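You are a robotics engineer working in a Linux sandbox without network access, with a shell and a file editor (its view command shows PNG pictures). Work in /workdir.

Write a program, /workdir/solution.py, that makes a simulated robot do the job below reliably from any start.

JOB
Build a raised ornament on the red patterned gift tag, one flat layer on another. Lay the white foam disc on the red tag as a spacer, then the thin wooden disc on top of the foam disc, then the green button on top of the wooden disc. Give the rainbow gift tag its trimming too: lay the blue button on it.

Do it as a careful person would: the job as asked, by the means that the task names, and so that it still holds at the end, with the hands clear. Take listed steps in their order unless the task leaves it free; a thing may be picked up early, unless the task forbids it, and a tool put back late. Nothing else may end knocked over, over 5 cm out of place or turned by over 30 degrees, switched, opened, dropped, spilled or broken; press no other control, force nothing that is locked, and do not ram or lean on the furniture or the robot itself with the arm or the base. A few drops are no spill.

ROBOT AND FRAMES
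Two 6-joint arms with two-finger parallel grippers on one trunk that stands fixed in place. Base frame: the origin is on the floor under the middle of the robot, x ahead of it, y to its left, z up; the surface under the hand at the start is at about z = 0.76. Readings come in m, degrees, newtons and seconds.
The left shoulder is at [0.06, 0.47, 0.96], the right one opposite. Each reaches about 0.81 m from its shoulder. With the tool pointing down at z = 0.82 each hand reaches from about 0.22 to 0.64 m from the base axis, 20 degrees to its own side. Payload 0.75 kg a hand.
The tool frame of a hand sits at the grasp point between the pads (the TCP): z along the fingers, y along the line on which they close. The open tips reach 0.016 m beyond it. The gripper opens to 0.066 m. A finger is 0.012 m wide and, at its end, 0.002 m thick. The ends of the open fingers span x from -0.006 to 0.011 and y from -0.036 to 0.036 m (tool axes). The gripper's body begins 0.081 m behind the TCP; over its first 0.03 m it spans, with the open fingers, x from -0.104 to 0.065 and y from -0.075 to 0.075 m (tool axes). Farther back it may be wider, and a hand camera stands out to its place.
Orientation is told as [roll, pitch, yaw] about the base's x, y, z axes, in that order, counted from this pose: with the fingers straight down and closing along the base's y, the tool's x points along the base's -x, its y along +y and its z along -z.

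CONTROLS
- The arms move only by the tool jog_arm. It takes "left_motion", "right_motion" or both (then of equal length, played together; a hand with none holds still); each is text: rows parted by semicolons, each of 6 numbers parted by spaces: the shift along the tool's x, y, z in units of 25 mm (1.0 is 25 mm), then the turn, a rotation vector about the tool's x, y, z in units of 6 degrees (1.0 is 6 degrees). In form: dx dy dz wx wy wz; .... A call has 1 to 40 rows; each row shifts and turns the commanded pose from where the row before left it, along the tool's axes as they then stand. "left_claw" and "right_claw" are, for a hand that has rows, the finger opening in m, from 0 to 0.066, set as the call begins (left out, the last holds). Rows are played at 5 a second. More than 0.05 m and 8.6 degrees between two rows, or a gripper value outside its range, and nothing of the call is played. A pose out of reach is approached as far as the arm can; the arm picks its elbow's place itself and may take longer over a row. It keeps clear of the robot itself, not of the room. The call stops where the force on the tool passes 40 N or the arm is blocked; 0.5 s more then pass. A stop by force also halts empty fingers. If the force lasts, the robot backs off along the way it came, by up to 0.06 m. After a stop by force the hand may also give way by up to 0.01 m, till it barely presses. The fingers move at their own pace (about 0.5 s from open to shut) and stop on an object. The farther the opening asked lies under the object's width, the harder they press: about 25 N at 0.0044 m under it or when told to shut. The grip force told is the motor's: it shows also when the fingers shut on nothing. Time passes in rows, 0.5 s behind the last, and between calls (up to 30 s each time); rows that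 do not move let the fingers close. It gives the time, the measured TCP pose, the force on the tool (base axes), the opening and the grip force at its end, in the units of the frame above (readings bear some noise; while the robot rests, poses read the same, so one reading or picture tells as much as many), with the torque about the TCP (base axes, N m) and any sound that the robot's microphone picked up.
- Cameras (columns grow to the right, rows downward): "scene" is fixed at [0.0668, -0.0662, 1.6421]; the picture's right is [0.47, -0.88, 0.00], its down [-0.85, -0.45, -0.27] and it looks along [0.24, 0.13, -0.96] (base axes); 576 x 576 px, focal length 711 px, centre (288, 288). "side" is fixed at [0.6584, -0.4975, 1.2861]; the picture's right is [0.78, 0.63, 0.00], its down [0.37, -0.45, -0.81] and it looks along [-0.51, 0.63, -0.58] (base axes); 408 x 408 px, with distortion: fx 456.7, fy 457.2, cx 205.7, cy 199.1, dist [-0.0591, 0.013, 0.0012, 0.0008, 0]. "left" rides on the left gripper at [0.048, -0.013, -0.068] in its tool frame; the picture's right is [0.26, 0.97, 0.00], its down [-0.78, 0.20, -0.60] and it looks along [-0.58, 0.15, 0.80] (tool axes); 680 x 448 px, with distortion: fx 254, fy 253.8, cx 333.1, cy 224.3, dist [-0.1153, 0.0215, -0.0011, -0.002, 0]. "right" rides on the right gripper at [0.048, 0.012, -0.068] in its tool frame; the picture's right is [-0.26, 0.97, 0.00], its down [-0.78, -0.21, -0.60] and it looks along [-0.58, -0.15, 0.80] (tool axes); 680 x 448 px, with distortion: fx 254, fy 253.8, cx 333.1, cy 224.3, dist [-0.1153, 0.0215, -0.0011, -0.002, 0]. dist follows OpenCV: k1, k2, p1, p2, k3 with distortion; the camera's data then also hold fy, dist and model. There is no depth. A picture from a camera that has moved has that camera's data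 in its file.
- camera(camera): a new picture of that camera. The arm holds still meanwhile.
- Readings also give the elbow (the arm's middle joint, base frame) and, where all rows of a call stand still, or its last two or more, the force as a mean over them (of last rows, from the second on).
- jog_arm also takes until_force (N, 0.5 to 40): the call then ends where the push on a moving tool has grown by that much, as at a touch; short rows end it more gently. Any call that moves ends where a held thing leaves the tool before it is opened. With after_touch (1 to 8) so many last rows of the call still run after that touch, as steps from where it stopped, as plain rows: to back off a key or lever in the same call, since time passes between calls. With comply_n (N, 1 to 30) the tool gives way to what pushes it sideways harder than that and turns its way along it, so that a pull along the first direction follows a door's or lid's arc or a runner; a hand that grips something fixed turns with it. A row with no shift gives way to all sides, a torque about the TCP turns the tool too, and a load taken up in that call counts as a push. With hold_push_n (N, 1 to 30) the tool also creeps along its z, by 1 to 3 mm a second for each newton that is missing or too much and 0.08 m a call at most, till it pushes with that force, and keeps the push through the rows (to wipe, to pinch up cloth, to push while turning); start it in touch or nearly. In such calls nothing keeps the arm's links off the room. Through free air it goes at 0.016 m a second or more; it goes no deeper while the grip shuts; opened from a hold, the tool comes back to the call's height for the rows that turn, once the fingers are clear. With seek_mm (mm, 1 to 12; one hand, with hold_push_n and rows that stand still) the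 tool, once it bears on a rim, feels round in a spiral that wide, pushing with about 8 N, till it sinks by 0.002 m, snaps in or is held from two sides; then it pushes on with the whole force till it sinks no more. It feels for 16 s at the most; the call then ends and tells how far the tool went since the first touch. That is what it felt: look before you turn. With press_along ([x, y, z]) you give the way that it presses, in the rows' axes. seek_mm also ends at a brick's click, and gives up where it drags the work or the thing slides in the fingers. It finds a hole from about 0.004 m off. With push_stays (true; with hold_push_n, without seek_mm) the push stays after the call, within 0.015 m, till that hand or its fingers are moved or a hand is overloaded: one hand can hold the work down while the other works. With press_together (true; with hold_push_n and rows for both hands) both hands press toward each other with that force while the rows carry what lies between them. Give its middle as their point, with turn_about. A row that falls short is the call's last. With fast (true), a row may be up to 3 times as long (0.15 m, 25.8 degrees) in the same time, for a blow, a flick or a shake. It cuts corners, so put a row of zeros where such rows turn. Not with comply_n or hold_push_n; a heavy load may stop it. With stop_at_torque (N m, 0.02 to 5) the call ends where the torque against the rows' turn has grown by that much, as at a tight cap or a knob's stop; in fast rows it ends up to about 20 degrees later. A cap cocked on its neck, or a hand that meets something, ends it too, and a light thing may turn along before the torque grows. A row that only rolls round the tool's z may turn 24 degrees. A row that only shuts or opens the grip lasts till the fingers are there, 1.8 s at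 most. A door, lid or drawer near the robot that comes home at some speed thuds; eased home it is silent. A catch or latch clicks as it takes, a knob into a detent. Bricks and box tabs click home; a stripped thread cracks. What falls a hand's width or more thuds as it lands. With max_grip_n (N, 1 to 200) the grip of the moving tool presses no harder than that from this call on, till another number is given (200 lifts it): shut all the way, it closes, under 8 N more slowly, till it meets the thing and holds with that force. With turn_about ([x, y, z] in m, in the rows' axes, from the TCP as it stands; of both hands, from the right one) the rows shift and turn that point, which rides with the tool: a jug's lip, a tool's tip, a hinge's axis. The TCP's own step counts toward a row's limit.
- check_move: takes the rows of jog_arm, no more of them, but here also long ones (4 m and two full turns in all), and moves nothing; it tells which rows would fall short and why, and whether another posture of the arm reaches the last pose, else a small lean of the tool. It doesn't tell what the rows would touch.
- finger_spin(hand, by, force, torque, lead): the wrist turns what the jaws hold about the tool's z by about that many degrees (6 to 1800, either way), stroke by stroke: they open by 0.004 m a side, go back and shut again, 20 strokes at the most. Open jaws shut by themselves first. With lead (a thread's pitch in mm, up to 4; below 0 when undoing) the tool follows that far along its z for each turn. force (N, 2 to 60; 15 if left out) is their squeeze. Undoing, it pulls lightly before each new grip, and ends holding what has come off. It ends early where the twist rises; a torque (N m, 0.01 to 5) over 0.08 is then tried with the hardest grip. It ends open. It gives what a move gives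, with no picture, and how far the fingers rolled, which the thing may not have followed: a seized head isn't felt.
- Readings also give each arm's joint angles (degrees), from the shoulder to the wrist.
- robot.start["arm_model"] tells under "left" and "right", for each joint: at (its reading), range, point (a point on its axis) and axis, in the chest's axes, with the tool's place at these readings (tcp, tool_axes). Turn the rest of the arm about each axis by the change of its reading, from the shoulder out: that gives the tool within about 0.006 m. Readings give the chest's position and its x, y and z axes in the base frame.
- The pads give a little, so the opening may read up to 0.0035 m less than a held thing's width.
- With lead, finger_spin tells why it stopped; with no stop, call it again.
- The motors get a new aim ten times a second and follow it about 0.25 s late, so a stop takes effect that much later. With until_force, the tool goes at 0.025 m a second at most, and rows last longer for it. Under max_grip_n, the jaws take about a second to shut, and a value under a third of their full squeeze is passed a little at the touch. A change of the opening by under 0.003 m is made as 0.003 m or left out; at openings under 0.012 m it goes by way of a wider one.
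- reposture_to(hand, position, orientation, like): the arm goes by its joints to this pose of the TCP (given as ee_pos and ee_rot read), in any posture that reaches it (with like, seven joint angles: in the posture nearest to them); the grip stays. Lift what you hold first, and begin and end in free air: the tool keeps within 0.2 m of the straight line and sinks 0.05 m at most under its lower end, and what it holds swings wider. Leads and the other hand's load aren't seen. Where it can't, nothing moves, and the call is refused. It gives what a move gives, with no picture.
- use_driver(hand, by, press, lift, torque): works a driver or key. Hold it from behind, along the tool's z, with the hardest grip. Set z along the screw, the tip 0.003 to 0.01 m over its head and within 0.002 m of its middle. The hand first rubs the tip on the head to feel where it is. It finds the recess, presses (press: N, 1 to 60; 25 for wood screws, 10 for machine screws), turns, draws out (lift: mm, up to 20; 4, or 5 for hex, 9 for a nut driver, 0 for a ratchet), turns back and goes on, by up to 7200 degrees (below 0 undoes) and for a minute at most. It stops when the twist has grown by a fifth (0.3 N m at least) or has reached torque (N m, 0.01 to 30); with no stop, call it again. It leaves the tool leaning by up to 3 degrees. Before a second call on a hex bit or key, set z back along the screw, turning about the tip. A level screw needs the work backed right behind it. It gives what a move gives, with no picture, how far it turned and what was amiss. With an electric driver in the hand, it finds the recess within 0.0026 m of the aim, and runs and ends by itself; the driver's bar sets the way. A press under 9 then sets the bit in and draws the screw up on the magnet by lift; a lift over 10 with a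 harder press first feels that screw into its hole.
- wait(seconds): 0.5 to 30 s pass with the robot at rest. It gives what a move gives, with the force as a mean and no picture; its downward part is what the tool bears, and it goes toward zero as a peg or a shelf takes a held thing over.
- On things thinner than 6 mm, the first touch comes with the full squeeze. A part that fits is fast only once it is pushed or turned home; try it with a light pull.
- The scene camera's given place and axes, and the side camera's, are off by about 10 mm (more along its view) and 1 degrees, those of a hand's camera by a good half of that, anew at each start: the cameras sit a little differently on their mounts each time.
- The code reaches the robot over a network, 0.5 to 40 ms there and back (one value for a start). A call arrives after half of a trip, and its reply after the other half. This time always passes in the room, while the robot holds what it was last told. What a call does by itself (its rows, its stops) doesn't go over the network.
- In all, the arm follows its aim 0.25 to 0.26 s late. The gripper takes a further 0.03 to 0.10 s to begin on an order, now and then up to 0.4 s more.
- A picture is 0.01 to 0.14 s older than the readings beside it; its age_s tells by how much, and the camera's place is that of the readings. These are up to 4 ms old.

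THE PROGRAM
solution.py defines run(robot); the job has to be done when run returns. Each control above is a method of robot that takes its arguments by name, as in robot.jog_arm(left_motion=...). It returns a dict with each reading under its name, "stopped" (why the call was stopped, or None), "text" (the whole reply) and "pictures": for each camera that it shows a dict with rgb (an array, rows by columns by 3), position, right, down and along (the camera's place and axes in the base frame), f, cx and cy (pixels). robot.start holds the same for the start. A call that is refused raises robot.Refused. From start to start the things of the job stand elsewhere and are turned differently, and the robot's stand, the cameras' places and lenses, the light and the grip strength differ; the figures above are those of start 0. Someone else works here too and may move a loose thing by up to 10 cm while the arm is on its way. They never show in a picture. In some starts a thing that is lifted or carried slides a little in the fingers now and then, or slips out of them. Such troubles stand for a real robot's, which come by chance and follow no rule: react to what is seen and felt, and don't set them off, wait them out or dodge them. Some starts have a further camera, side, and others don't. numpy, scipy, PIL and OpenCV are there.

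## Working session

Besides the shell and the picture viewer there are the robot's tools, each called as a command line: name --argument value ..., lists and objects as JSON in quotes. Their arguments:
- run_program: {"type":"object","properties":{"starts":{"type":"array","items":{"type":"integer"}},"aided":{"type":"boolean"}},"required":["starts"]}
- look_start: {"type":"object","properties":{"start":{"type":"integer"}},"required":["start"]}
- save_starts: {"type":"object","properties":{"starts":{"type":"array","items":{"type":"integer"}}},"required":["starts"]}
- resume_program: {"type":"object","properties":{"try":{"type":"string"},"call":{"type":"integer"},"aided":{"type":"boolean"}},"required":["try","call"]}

Start 0 reads:
t: 0.0
left_ee_pos: [0.3696, 0.1948, 0.9936]
left_ee_rot: [0.3, 0.5, -0.1]
left_wrist_force: [-0.2, -0.6, 0.1]
left_wrist_torque: [-0.01, 0.0, -0.02]
left_finger_gap: 0.0661
left_grip_force: 0.1
left_joint angles: [41.5, 11.9, 0.0, 87.3, 0.1, 81.5, 41.4]
left_elbow: [0.1499, 0.39, 1.2411]
right_ee_pos: [0.3914, -0.1468, 0.9777]
right_ee_rot: [-0.6, 0.6, 0.0]
right_wrist_force: [0.2, -0.2, 0.5]
right_wrist_torque: [-0.04, 0.05, 0.01]
right_finger_gap: 0.0661
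right_grip_force: 0.1
right_joint angles: [44.3, 22.1, 0.0, 75.2, 0.0, 83.5, 44.2]
right_elbow: [0.18, -0.3529, 1.2147]
chest position: [-0.0001, -0.0001, 0.96]
chest axes: [[1.0, -0.0002, 0.0], [0.0002, 1.0, 0.0], [0.0, 0.0, 1.0]]
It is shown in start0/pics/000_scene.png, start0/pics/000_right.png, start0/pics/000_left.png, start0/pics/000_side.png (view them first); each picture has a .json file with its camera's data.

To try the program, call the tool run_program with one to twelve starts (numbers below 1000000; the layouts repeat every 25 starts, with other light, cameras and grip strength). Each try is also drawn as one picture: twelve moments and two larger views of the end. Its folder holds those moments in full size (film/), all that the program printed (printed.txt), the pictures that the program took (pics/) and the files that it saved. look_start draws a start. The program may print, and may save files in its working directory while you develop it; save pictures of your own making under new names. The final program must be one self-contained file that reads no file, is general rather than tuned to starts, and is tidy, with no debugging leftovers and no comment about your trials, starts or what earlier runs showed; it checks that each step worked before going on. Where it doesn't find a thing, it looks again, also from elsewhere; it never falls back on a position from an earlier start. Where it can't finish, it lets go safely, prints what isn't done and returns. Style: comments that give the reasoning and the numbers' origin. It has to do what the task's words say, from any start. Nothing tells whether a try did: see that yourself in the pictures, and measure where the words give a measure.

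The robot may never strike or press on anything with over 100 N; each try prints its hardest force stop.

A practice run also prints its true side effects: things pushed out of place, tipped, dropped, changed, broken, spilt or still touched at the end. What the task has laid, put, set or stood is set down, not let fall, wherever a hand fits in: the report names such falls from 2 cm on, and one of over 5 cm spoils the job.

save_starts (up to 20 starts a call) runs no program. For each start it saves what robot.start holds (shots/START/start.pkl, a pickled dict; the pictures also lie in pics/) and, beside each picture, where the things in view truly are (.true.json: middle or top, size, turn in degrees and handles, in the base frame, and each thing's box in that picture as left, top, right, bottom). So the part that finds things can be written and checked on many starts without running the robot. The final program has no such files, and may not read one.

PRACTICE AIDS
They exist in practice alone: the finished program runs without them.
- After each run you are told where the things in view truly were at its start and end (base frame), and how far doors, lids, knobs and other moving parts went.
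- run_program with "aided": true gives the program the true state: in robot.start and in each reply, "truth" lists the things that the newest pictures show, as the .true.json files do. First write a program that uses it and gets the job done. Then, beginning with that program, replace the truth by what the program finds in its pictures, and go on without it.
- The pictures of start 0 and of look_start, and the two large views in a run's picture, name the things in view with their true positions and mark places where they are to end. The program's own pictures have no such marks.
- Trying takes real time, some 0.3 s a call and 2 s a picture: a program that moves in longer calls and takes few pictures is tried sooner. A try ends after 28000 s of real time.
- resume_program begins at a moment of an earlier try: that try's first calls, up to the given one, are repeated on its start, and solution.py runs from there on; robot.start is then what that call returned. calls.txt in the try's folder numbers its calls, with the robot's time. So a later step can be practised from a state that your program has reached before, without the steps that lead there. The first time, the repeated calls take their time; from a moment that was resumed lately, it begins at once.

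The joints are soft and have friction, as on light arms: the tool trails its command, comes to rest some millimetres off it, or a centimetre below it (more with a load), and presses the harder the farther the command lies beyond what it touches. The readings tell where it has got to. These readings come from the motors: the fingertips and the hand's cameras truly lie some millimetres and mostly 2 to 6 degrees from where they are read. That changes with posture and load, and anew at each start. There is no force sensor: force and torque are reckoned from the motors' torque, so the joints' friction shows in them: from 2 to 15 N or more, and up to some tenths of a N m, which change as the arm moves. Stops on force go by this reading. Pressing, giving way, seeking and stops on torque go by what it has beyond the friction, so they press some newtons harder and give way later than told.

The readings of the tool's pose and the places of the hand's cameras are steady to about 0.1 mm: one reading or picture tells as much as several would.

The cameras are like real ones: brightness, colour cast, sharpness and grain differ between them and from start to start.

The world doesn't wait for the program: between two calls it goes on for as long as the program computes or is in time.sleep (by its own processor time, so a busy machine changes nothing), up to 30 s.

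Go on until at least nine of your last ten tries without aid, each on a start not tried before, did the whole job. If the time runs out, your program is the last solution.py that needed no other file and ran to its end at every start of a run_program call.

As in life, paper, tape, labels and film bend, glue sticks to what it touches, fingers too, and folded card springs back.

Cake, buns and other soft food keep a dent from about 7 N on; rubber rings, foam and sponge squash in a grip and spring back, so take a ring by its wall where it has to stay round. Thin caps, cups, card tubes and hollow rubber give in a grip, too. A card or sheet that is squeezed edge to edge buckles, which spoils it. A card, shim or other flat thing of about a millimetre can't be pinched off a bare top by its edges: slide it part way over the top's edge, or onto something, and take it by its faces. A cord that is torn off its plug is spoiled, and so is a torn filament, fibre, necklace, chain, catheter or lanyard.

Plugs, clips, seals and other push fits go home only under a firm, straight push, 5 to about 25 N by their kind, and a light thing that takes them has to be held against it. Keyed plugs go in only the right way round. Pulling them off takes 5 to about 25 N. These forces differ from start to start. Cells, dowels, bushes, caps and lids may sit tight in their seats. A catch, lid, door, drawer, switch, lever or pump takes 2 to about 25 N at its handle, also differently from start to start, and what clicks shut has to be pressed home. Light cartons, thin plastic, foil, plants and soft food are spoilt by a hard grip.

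```bash
cd /workdir; ls -laR . | head -50; for f in start0/pics/*.json; do echo $f; cat $f; echo; done; nproc; python -c "import sys,cv2,scipy,numpy;print(sys.version,cv2.__version__,scipy.__version__,numpy.__version__)"
```

```text
.:
total 16
drwxr-xr-x  4 agent agent 4096 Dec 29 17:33 .
drwxr-xr-x 22 root  root  4096 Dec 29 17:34 ..
drwxr-xr-x  2 agent agent 4096 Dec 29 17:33 pics
drwxr-xr-x  3 agent agent 4096 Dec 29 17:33 start0

./pics:
total 8
drwxr-xr-x 2 agent agent 4096 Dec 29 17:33 .
drwxr-xr-x 4 agent agent 4096 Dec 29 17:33 ..

./start0:
total 12
drwxr-xr-x 3 agent agent 4096 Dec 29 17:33 .
drwxr-xr-x 4 agent agent 4096 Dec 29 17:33 ..
drwxr-xr-x 2 agent agent 4096 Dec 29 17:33 pics

./start0/pics:
total 1612
drwxr-xr-x 2 agent agent   4096 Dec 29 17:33 .
drwxr-xr-x 3 agent agent   4096 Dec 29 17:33 ..
-rw-r--r-- 1 agent agent    276 Jan  1  1970 000_left.json
-rw-r--r-- 1 agent agent 426806 Jan  1  1970 000_left.png
-rw-r--r-- 1 agent agent    279 Jan  1  1970 000_right.json
-rw-r--r-- 1 agent agent 417993 Jan  1  1970 000_right.png
-rw-r--r-- 1 agent agent    198 Jan  1  1970 000_scene.json
-rw-r--r-- 1 agent agent 534239 Jan  1  1970 000_scene.png
-rw-r--r-- 1 agent agent    275 Jan  1  1970 000_side.json
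-rw-r--r-- 1 agent agent 237380 Jan  1  1970 000_side.png
start0/pics/000_left.json
{"position": [0.3234, 0.1823, 1.0616], "right": [-0.2545, 0.967, 0.0077], "down": [0.7811, 0.2009, 0.5911], "along": [0.5702, 0.1564, -0.8065], "f": 254.0, "cx": 333.1, "cy": 224.3, "fy": 253.8, "dist": [-0.1153, 0.0215, -0.0011, -0.002, 0], "model": "radial", "age_s": 0.029}
start0/pics/000_right.json
{"position": [0.3445, -0.1335, 1.0454], "right": [0.2545, 0.967, -0.0114], "down": [0.7816, -0.1987, 0.5912], "along": [0.5695, -0.1593, -0.8064], "f": 254.0, "cx": 333.1, "cy": 224.3, "fy": 253.8, "dist": [-0.1153, 0.0215, -0.0011, -0.002, 0], "model": "radial", "age_s": 0.042}
start0/pics/000_scene.json
{"position": [0.0668, -0.0662, 1.6421], "right": [0.4714, -0.8819, 0.0], "down": [-0.8493, -0.4539, -0.2696], "along": [0.2378, 0.1271, -0.963], "f": 711.4, "cx": 288.0, "cy": 288.0, "age_s": 0.082}
start0/pics/000_side.json
{"position": [0.6584, -0.4975, 1.2861], "right": [0.7773, 0.6292, 0.0], "down": [0.3673, -0.4537, -0.8119], "along": [-0.5108, 0.6311, -0.5838], "f": 456.7, "cx": 205.7, "cy": 199.1, "fy": 457.2, "dist": [-0.0591, 0.013, 0.0012, 0.0008, 0], "model": "radial", "age_s": 0.041}
2
3.13.15 (main, Aug  5 2026, 12:25:43) [GCC 15.3.0] 4.12.0 1.16.1 2.3.5
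```

View /workdir/start0/pics/000_scene.png

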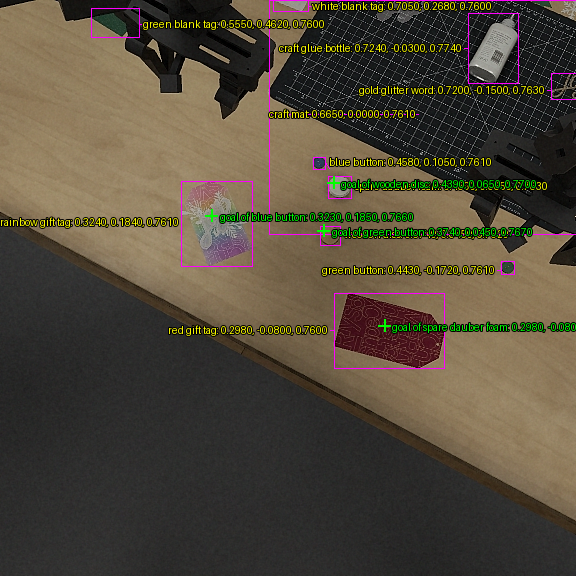

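View /workdir/start0/pics/000_right.png

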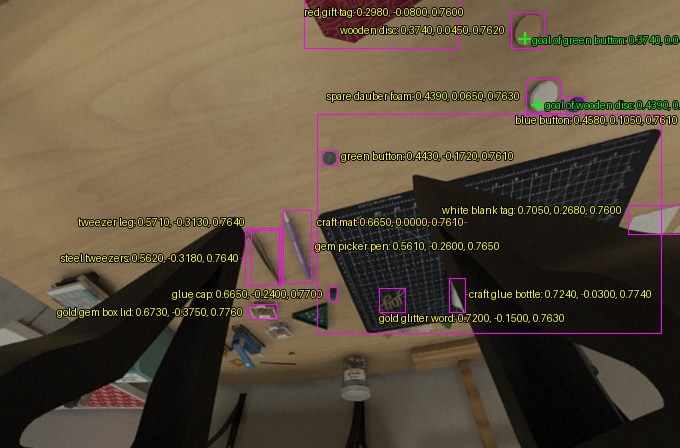

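View /workdir/start0/pics/000_left.png

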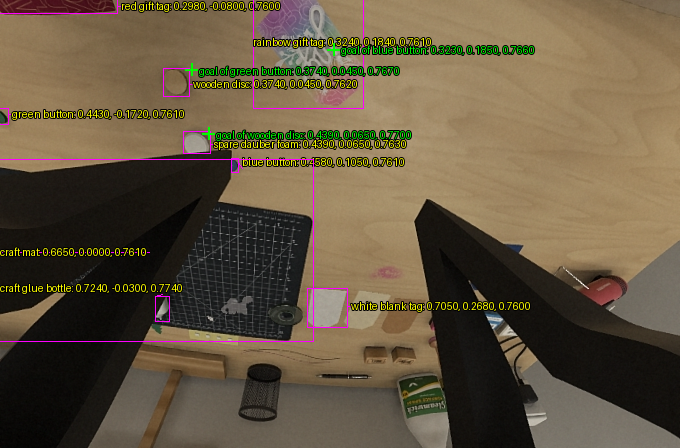

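View /workdir/start0/pics/000_side.png

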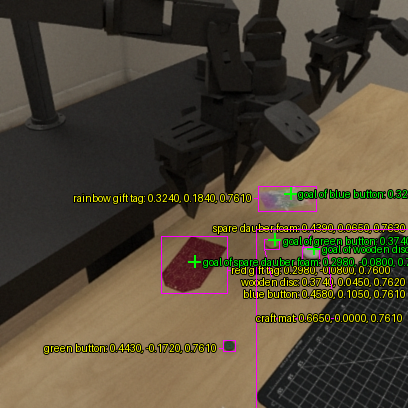

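save_starts --starts '[0,1,2,3,4,5,6,7,8,9,10,11,12,13,14,15,16,17,18,19]'

```text
shots/0: start.pkl, pics/000_scene.true.json, pics/000_right.true.json, pics/000_left.true.json, pics/000_side.true.json
shots/1: start.pkl, pics/000_scene.true.json, pics/000_right.true.json, pics/000_left.true.json, pics/000_side.true.json
shots/2: start.pkl, pics/000_scene.true.json, pics/000_right.true.json, pics/000_left.true.json, pics/000_side.true.json
shots/3: start.pkl, pics/000_scene.true.json, pics/000_right.true.json, pics/000_left.true.json, pics/000_side.true.json
shots/4: start.pkl, pics/000_scene.true.json, pics/000_right.true.json, pics/000_left.true.json, pics/000_side.true.json
shots/5: start.pkl, pics/000_scene.true.json, pics/000_right.true.json, pics/000_left.true.json, pics/000_side.true.json
shots/6: start.pkl, pics/000_scene.true.json, pics/000_right.true.json, pics/000_left.true.json, pics/000_side.true.json
shots/7: start.pkl, pics/000_scene.true.json, pics/000_right.true.json, pics/000_left.true.json, pics/000_side.true.json
shots/8: start.pkl, pics/000_scene.true.json, pics/000_right.true.json, pics/000_left.true.json, pics/000_side.true.json
shots/9: start.pkl, pics/000_scene.true.json, pics/000_right.true.json, pics/000_left.true.json, pics/000_side.true.json
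shots/10: start.pkl, pics/000_scene.true.json, pics/000_right.true.json, pics/000_left.true.json, pics/000_side.true.json
shots/11: start.pkl, pics/000_scene.true.json, pics/000_right.true.json, pics/000_left.true.json, pics/000_side.true.json
shots/12: start.pkl, pics/000_scene.true.json, pics/000_right.true.json, pics/000_left.true.json, pics/000_side.true.json
shots/13: start.pkl, pics/000_scene.true.json, pics/000_right.true.json, pics/000_left.true.json, pics/000_side.true.json
shots/14: start.pkl, pics/000_scene.true.json, pics/000_right.true.json, pics/000_left.true.json, pics/000_side.true.json
shots/15: start.pkl, pics/000_scene.true.json, pics/000_right.true.json, pics/000_left.true.json, pics/000_side.true.json
shots/16: start.pkl, pics/000_scene.true.json, pics/000_right.true.json, pics/000_left.true.json, pics/000_side.true.json
shots/17: start.pkl, pics/000_scene.true.json, pics/000_right.true.json, pics/000_left.true.json, pics/000_side.true.json
shots/18: start.pkl, pics/000_scene.true.json, pics/000_right.true.json, pics/000_left.true.json, pics/000_side.true.json
shots/19: start.pkl, pics/000_scene.true.json, pics/000_right.true.json, pics/000_left.true.json, pics/000_side.true.json
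```

```bash
cd /workdir; ls shots/0 shots/0/pics; cat shots/0/pics/000_scene.true.json; echo; python -c "
import pickle,pprint
s=pickle.load(open('shots/0/start.pkl','rb'))
for k,v in s.items():
    if k=='pictures':
        for c,p in v.items(): print(c,{a:(b if a!='rgb' else (b.shape,b.dtype)) for a,b in p.items()})
    else: print(k); pprint.pprint(v,width=200)
"
```

```text
shots/0:
pics
start.pkl

shots/0/pics:
000_left.json
000_left.png
000_left.true.json
000_right.json
000_right.png
000_right.true.json
000_scene.json
000_scene.png
000_scene.true.json
000_side.json
000_side.png
000_side.true.json
{"time_s": 0.0, "things": [{"name": "spare dauber foam", "centre": [0.439, 0.065, 0.763], "size": [0.03, 0.03, 0.007], "yaw": 106.0, "tilt": 0, "foot_top_z": [0.76, 0.767], "box": [328, 176, 351, 198]}, {"name": "red gift tag", "centre": [0.298, -0.08, 0.76], "size": [0.072, 0.128, 0.0], "yaw": -168.0, "tilt": 0, "foot_top_z": [0.76, 0.76], "box": [334, 293, 444, 368]}, {"name": "wooden disc", "centre": [0.374, 0.045, 0.762], "size": [0.025, 0.025, 0.004], "yaw": 102.0, "tilt": 0, "foot_top_z": [0.76, 0.764], "box": [320, 226, 340, 245]}, {"name": "green button", "centre": [0.443, -0.172, 0.761], "size": [0.016, 0.016, 0.003], "yaw": 140.0, "tilt": 0, "foot_top_z": [0.76, 0.763], "box": [501, 261, 514, 274]}, {"name": "blue button", "centre": [0.458, 0.105, 0.761], "size": [0.016, 0.016, 0.003], "yaw": 61.0, "tilt": 0, "foot_top_z": [0.76, 0.763], "box": [313, 157, 325, 169]}, {"name": "rainbow gift tag", "centre": [0.324, 0.184, 0.761], "size": [0.079, 0.11, 0.003], "yaw": -41.0, "tilt": 0, "foot_top_z": [0.76, 0.763], "box": [181, 181, 252, 266]}, {"name": "gem picker pen", "centre": [0.561, -0.26, 0.765], "size": [0.011, 0.01, 0.142], "yaw": 83.0, "tilt": 90, "foot_top_z":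 [0.76, 0.77]}, {"name": "tweezer leg", "centre": [0.571, -0.313, 0.764], "moves": "turns", "axis": [0.0, 0.0, 1.0], "pivot": [0.604, -0.317, 0.764], "now": -0.0, "shut_open": [0.0, 5.0]}, {"name": "steel tweezers", "centre": [0.562, -0.318, 0.764], "size": [0.115, 0.005, 0.009], "yaw": 177.0, "tilt": 0, "foot_top_z": [0.76, 0.769]}, {"name": "glue cap", "centre": [0.665, -0.24, 0.77], "size": [0.013, 0.011, 0.021], "yaw": -90.0, "tilt": 0, "foot_top_z": [0.76, 0.781]}, {"name": "craft mat", "centre": [0.665, 0.0, 0.761], "size": [0.43, 0.303, 0.002], "yaw": -90.0, "tilt": 0, "foot_top_z": [0.76, 0.762], "box": [269, 0, 576, 234]}, {"name": "gold glitter word", "centre": [0.72, -0.15, 0.763], "size": [0.052, 0.054, 0.001], "yaw": -90.0, "tilt": 0, "foot_top_z": [0.762, 0.763], "box": [551, 73, 576, 99]}, {"name": "green blank tag", "centre": [0.555, 0.462, 0.76], "size": [0.06, 0.108, 0.0], "yaw": -96.0, "tilt": 0, "foot_top_z": [0.76, 0.76], "box": [91, 8, 139, 37]}, {"name": "craft glue bottle", "centre": [0.724, -0.03, 0.774], "size": [0.042, 0.024, 0.108], "yaw": -90.0, "tilt": 90, "foot_top_z": [0.761, 0.788], "box": [468, 13, 518, 83]}, {"name": "white blank tag", "centre": [0.705, 0.268, 0.76], "size": [0.06, 0.108, 0.0], "yaw": -87.0, "tilt": 0, "foot_top_z": [0.76, 0.76], "box": [273, 0, 308, 11]}, {"name": "gold gem box lid", "centre": [0.673, -0.375, 0.776], "handles": [[0.656, -0.37, 0.776]], "moves": "turns", "axis": [0.24, 0.97, 0.0], "pivot": [0.692, -0.379, 0.775], "now": -0.0, "shut_open": [0.0, 150.0]}]}
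stopped
None
text
('t: 0.0\n'
 'left_ee_pos: [0.3696, 0.1948, 0.9936]\n'
 'left_ee_rot: [0.3, 0.5, -0.1]\n'
 'left_wrist_force: [-0.2, -0.6, 0.1]\n'
 'left_wrist_torque: [-0.01, 0.0, -0.02]\n'
 'left_finger_gap: 0.0661\n'
 'left_grip_force: 0.1\n'
 'left_joint angles: [41.5, 11.9, 0.0, 87.3, 0.1, 81.5, 41.4]\n'
 'left_elbow: [0.1499, 0.39, 1.2411]\n'
 'right_ee_pos: [0.3914, -0.1468, 0.9777]\n'
 'right_ee_rot: [-0.6, 0.6, 0.0]\n'
 'right_wrist_force: [0.2, -0.2, 0.5]\n'
 'right_wrist_torque: [-0.04, 0.05, 0.01]\n'
 'right_finger_gap: 0.0661\n'
 'right_grip_force: 0.1\n'
 'right_joint angles: [44.3, 22.1, 0.0, 75.2, 0.0, 83.5, 44.2]\n'
 'right_elbow: [0.18, -0.3529, 1.2147]\n'
 'chest position: [-0.0001, -0.0001, 0.96]\n'
 'chest axes: [[1.0, -0.0002, 0.0], [0.0002, 1.0, 0.0], [0.0, 0.0, 1.0]]')
t
0.0
left_ee_pos
[0.3696, 0.1948, 0.9936]
left_ee_rot
[0.3, 0.5, -0.1]
left_wrist_force
[-0.2, -0.6, 0.1]
left_wrist_torque
[-0.01, 0.0, -0.02]
left_finger_gap
0.0661
left_grip_force
0.1
left_joint angles
[41.5, 11.9, 0.0, 87.3, 0.1, 81.5, 41.4]
left_elbow
[0.1499, 0.39, 1.2411]
right_ee_pos
[0.3914, -0.1468, 0.9777]
right_ee_rot
[-0.6, 0.6, 0.0]
right_wrist_force
[0.2, -0.2, 0.5]
right_wrist_torque
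[-0.04, 0.05, 0.01]
right_finger_gap
0.0661
right_grip_force
0.1
right_joint angles
[44.3, 22.1, 0.0, 75.2, 0.0, 83.5, 44.2]
right_elbow
[0.18, -0.3529, 1.2147]
chest position
[-0.0001, -0.0001, 0.96]
chest axes
[[1.0, -0.0002, 0.0], [0.0002, 1.0, 0.0], [0.0, 0.0, 1.0]]
scene {'position': array([ 0.0668, -0.0662,  1.6421]), 'right': array([ 0.4714, -0.8819,  0.    ]), 'down': array([-0.8493, -0.4539, -0.2696]), 'along': array([ 0.2378,  0.1271, -0.963 ]), 'f': 711.4, 'cx': 288.0, 'cy': 288.0, 'age_s': 0.082, 'rgb': ((576, 576, 3), dtype('uint8'))}
right {'position': array([ 0.3445, -0.1335,  1.0454]), 'right': array([ 0.2545,  0.967 , -0.0114]), 'down': array([ 0.7816, -0.1987,  0.5912]), 'along': array([ 0.5695, -0.1593, -0.8064]), 'f': 254.0, 'cx': 333.1, 'cy': 224.3, 'fy': 253.8, 'dist': array([-0.1153,  0.0215, -0.0011, -0.002 ,  0.    ]), 'model': 'radial', 'age_s': 0.042, 'rgb': ((448, 680, 3), dtype('uint8'))}
left {'position': array([0.3234, 0.1823, 1.0616]), 'right': array([-0.2545,  0.967 ,  0.0077]), 'down': array([0.7811, 0.2009, 0.5911]), 'along': array([ 0.5702,  0.1564, -0.8065]), 'f': 254.0, 'cx': 333.1, 'cy': 224.3, 'fy': 253.8, 'dist': array([-0.1153,  0.0215, -0.0011, -0.002 ,  0.    ]), 'model': 'radial', 'age_s': 0.029, 'rgb': ((448, 680, 3), dtype('uint8'))}
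side {'position': array([ 0.6584, -0.4975,  1.2861]), 'right': array([0.7773, 0.6292, 0.    ]), 'down': array([ 0.3673, -0.4537, -0.8119]), 'along': array([-0.5108,  0.6311, -0.5838]), 'f': 456.7, 'cx': 205.7, 'cy': 199.1, 'fy': 457.2, 'dist': array([-0.0591,  0.013 ,  0.0012,  0.0008,  0.    ]), 'model': 'radial', 'age_s': 0.041, 'rgb': ((408, 408, 3), dtype('uint8'))}
arm_model
{'left': {'at': [41.55, 11.89, 0.0, 87.27, 0.13, 81.46, 41.37],
          'axis': [[0.0, 0.0, -1.0], [0.6633, 0.7484, 0.0], [0.0, 0.0, 0.0], [0.6633, 0.7484, 0.0], [-0.7388, 0.6548, 0.1591], [0.663, 0.7486, -0.0023], [0.0096, -0.0054, 0.9999]],
          'point': [[0.06, 0.47, -0.048], [0.06, 0.47, 0.0], [0.06, 0.47, 0.0], [0.1499, 0.3904, 0.2813], [0.2976, 0.2594, 0.2495], [0.3715, 0.1939, 0.2336], [0.3705, 0.1945, 0.1288]],
          'range': [[-175.0, 175.0], [-104.0, 70.0], [0.0, 0.0], [2.0, 178.0], [-175.0, 175.0], [-105.0, 126.0], [-175.0, 175.0]],
          'slides': [False, False, False, False, False, False, False],
          'tcp': [0.3697, 0.195, 0.0338],
          'tool_axes': [[-1.0, 0.002, 0.0088], [0.002, 1.0, 0.0054], [-0.0088, 0.0054, -0.9999]]},
 'right': {'at': [44.29, 22.13, 0.0, 75.16, 0.03, 83.53, 44.19],
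           'axis': [[0.0, 0.0, 1.0], [-0.6983, 0.7158, 0.0], [0.0, 0.0, 0.0], [-0.6983, 0.7158, 0.0], [0.71, 0.6927, -0.1269], [-0.6983, 0.7158, 0.0005], [-0.0106, -0.0097, -0.9999]],
           'point': [[0.06, -0.47, -0.0481], [0.06, -0.47, 0.0], [0.06, -0.47, 0.0], [0.1804, -0.3526, 0.2555], [0.3224, -0.214, 0.2301], [0.3934, -0.1448, 0.2174], [0.3923, -0.1458, 0.1126]],
           'range': [[-175.0, 175.0], [-104.0, 70.0], [0.0, 0.0], [2.0, 178.0], [-175.0, 175.0], [-105.0, 126.0], [-175.0, 175.0]],
           'slides': [False, False, False, False, False, False, False],
           'tcp': [0.3913, -0.1467, 0.0177],
           'tool_axes': [[-1.0, -0.0008, 0.0098], [-0.0009, 1.0, -0.0097], [-0.0098, -0.0097, -0.9999]]}}
```

save_starts --starts '[20,21,22,23,24,25,26,27,28,29,30,31,32,33,34,35,36,37,38,39]'

```text
shots/20: start.pkl, pics/000_scene.true.json, pics/000_right.true.json, pics/000_left.true.json, pics/000_side.true.json
shots/21: start.pkl, pics/000_scene.true.json, pics/000_right.true.json, pics/000_left.true.json, pics/000_side.true.json
shots/22: start.pkl, pics/000_scene.true.json, pics/000_right.true.json, pics/000_left.true.json, pics/000_side.true.json
shots/23: start.pkl, pics/000_scene.true.json, pics/000_right.true.json, pics/000_left.true.json, pics/000_side.true.json
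shots/24: start.pkl, pics/000_scene.true.json, pics/000_right.true.json, pics/000_left.true.json, pics/000_side.true.json
shots/25: start.pkl, pics/000_scene.true.json, pics/000_right.true.json, pics/000_left.true.json, pics/000_side.true.json
shots/26: start.pkl, pics/000_scene.true.json, pics/000_right.true.json, pics/000_left.true.json, pics/000_side.true.json
shots/27: start.pkl, pics/000_scene.true.json, pics/000_right.true.json, pics/000_left.true.json, pics/000_side.true.json
shots/28: start.pkl, pics/000_scene.true.json, pics/000_right.true.json, pics/000_left.true.json, pics/000_side.true.json
shots/29: start.pkl, pics/000_scene.true.json, pics/000_right.true.json, pics/000_left.true.json, pics/000_side.true.json
shots/30: start.pkl, pics/000_scene.true.json, pics/000_right.true.json, pics/000_left.true.json, pics/000_side.true.json
shots/31: start.pkl, pics/000_scene.true.json, pics/000_right.true.json, pics/000_left.true.json, pics/000_side.true.json
shots/32: start.pkl, pics/000_scene.true.json, pics/000_right.true.json, pics/000_left.true.json, pics/000_side.true.json
shots/33: start.pkl, pics/000_scene.true.json, pics/000_right.true.json, pics/000_left.true.json, pics/000_side.true.json
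shots/34: start.pkl, pics/000_scene.true.json, pics/000_right.true.json, pics/000_left.true.json, pics/000_side.true.json
shots/35: start.pkl, pics/000_scene.true.json, pics/000_right.true.json, pics/000_left.true.json, pics/000_side.true.json
shots/36: start.pkl, pics/000_scene.true.json, pics/000_right.true.json, pics/000_left.true.json, pics/000_side.true.json
shots/37: start.pkl, pics/000_scene.true.json, pics/000_right.true.json, pics/000_left.true.json, pics/000_side.true.json
shots/38: start.pkl, pics/000_scene.true.json, pics/000_right.true.json, pics/000_left.true.json, pics/000_side.true.json
shots/39: start.pkl, pics/000_scene.true.json, pics/000_right.true.json, pics/000_left.true.json, pics/000_side.true.json
```

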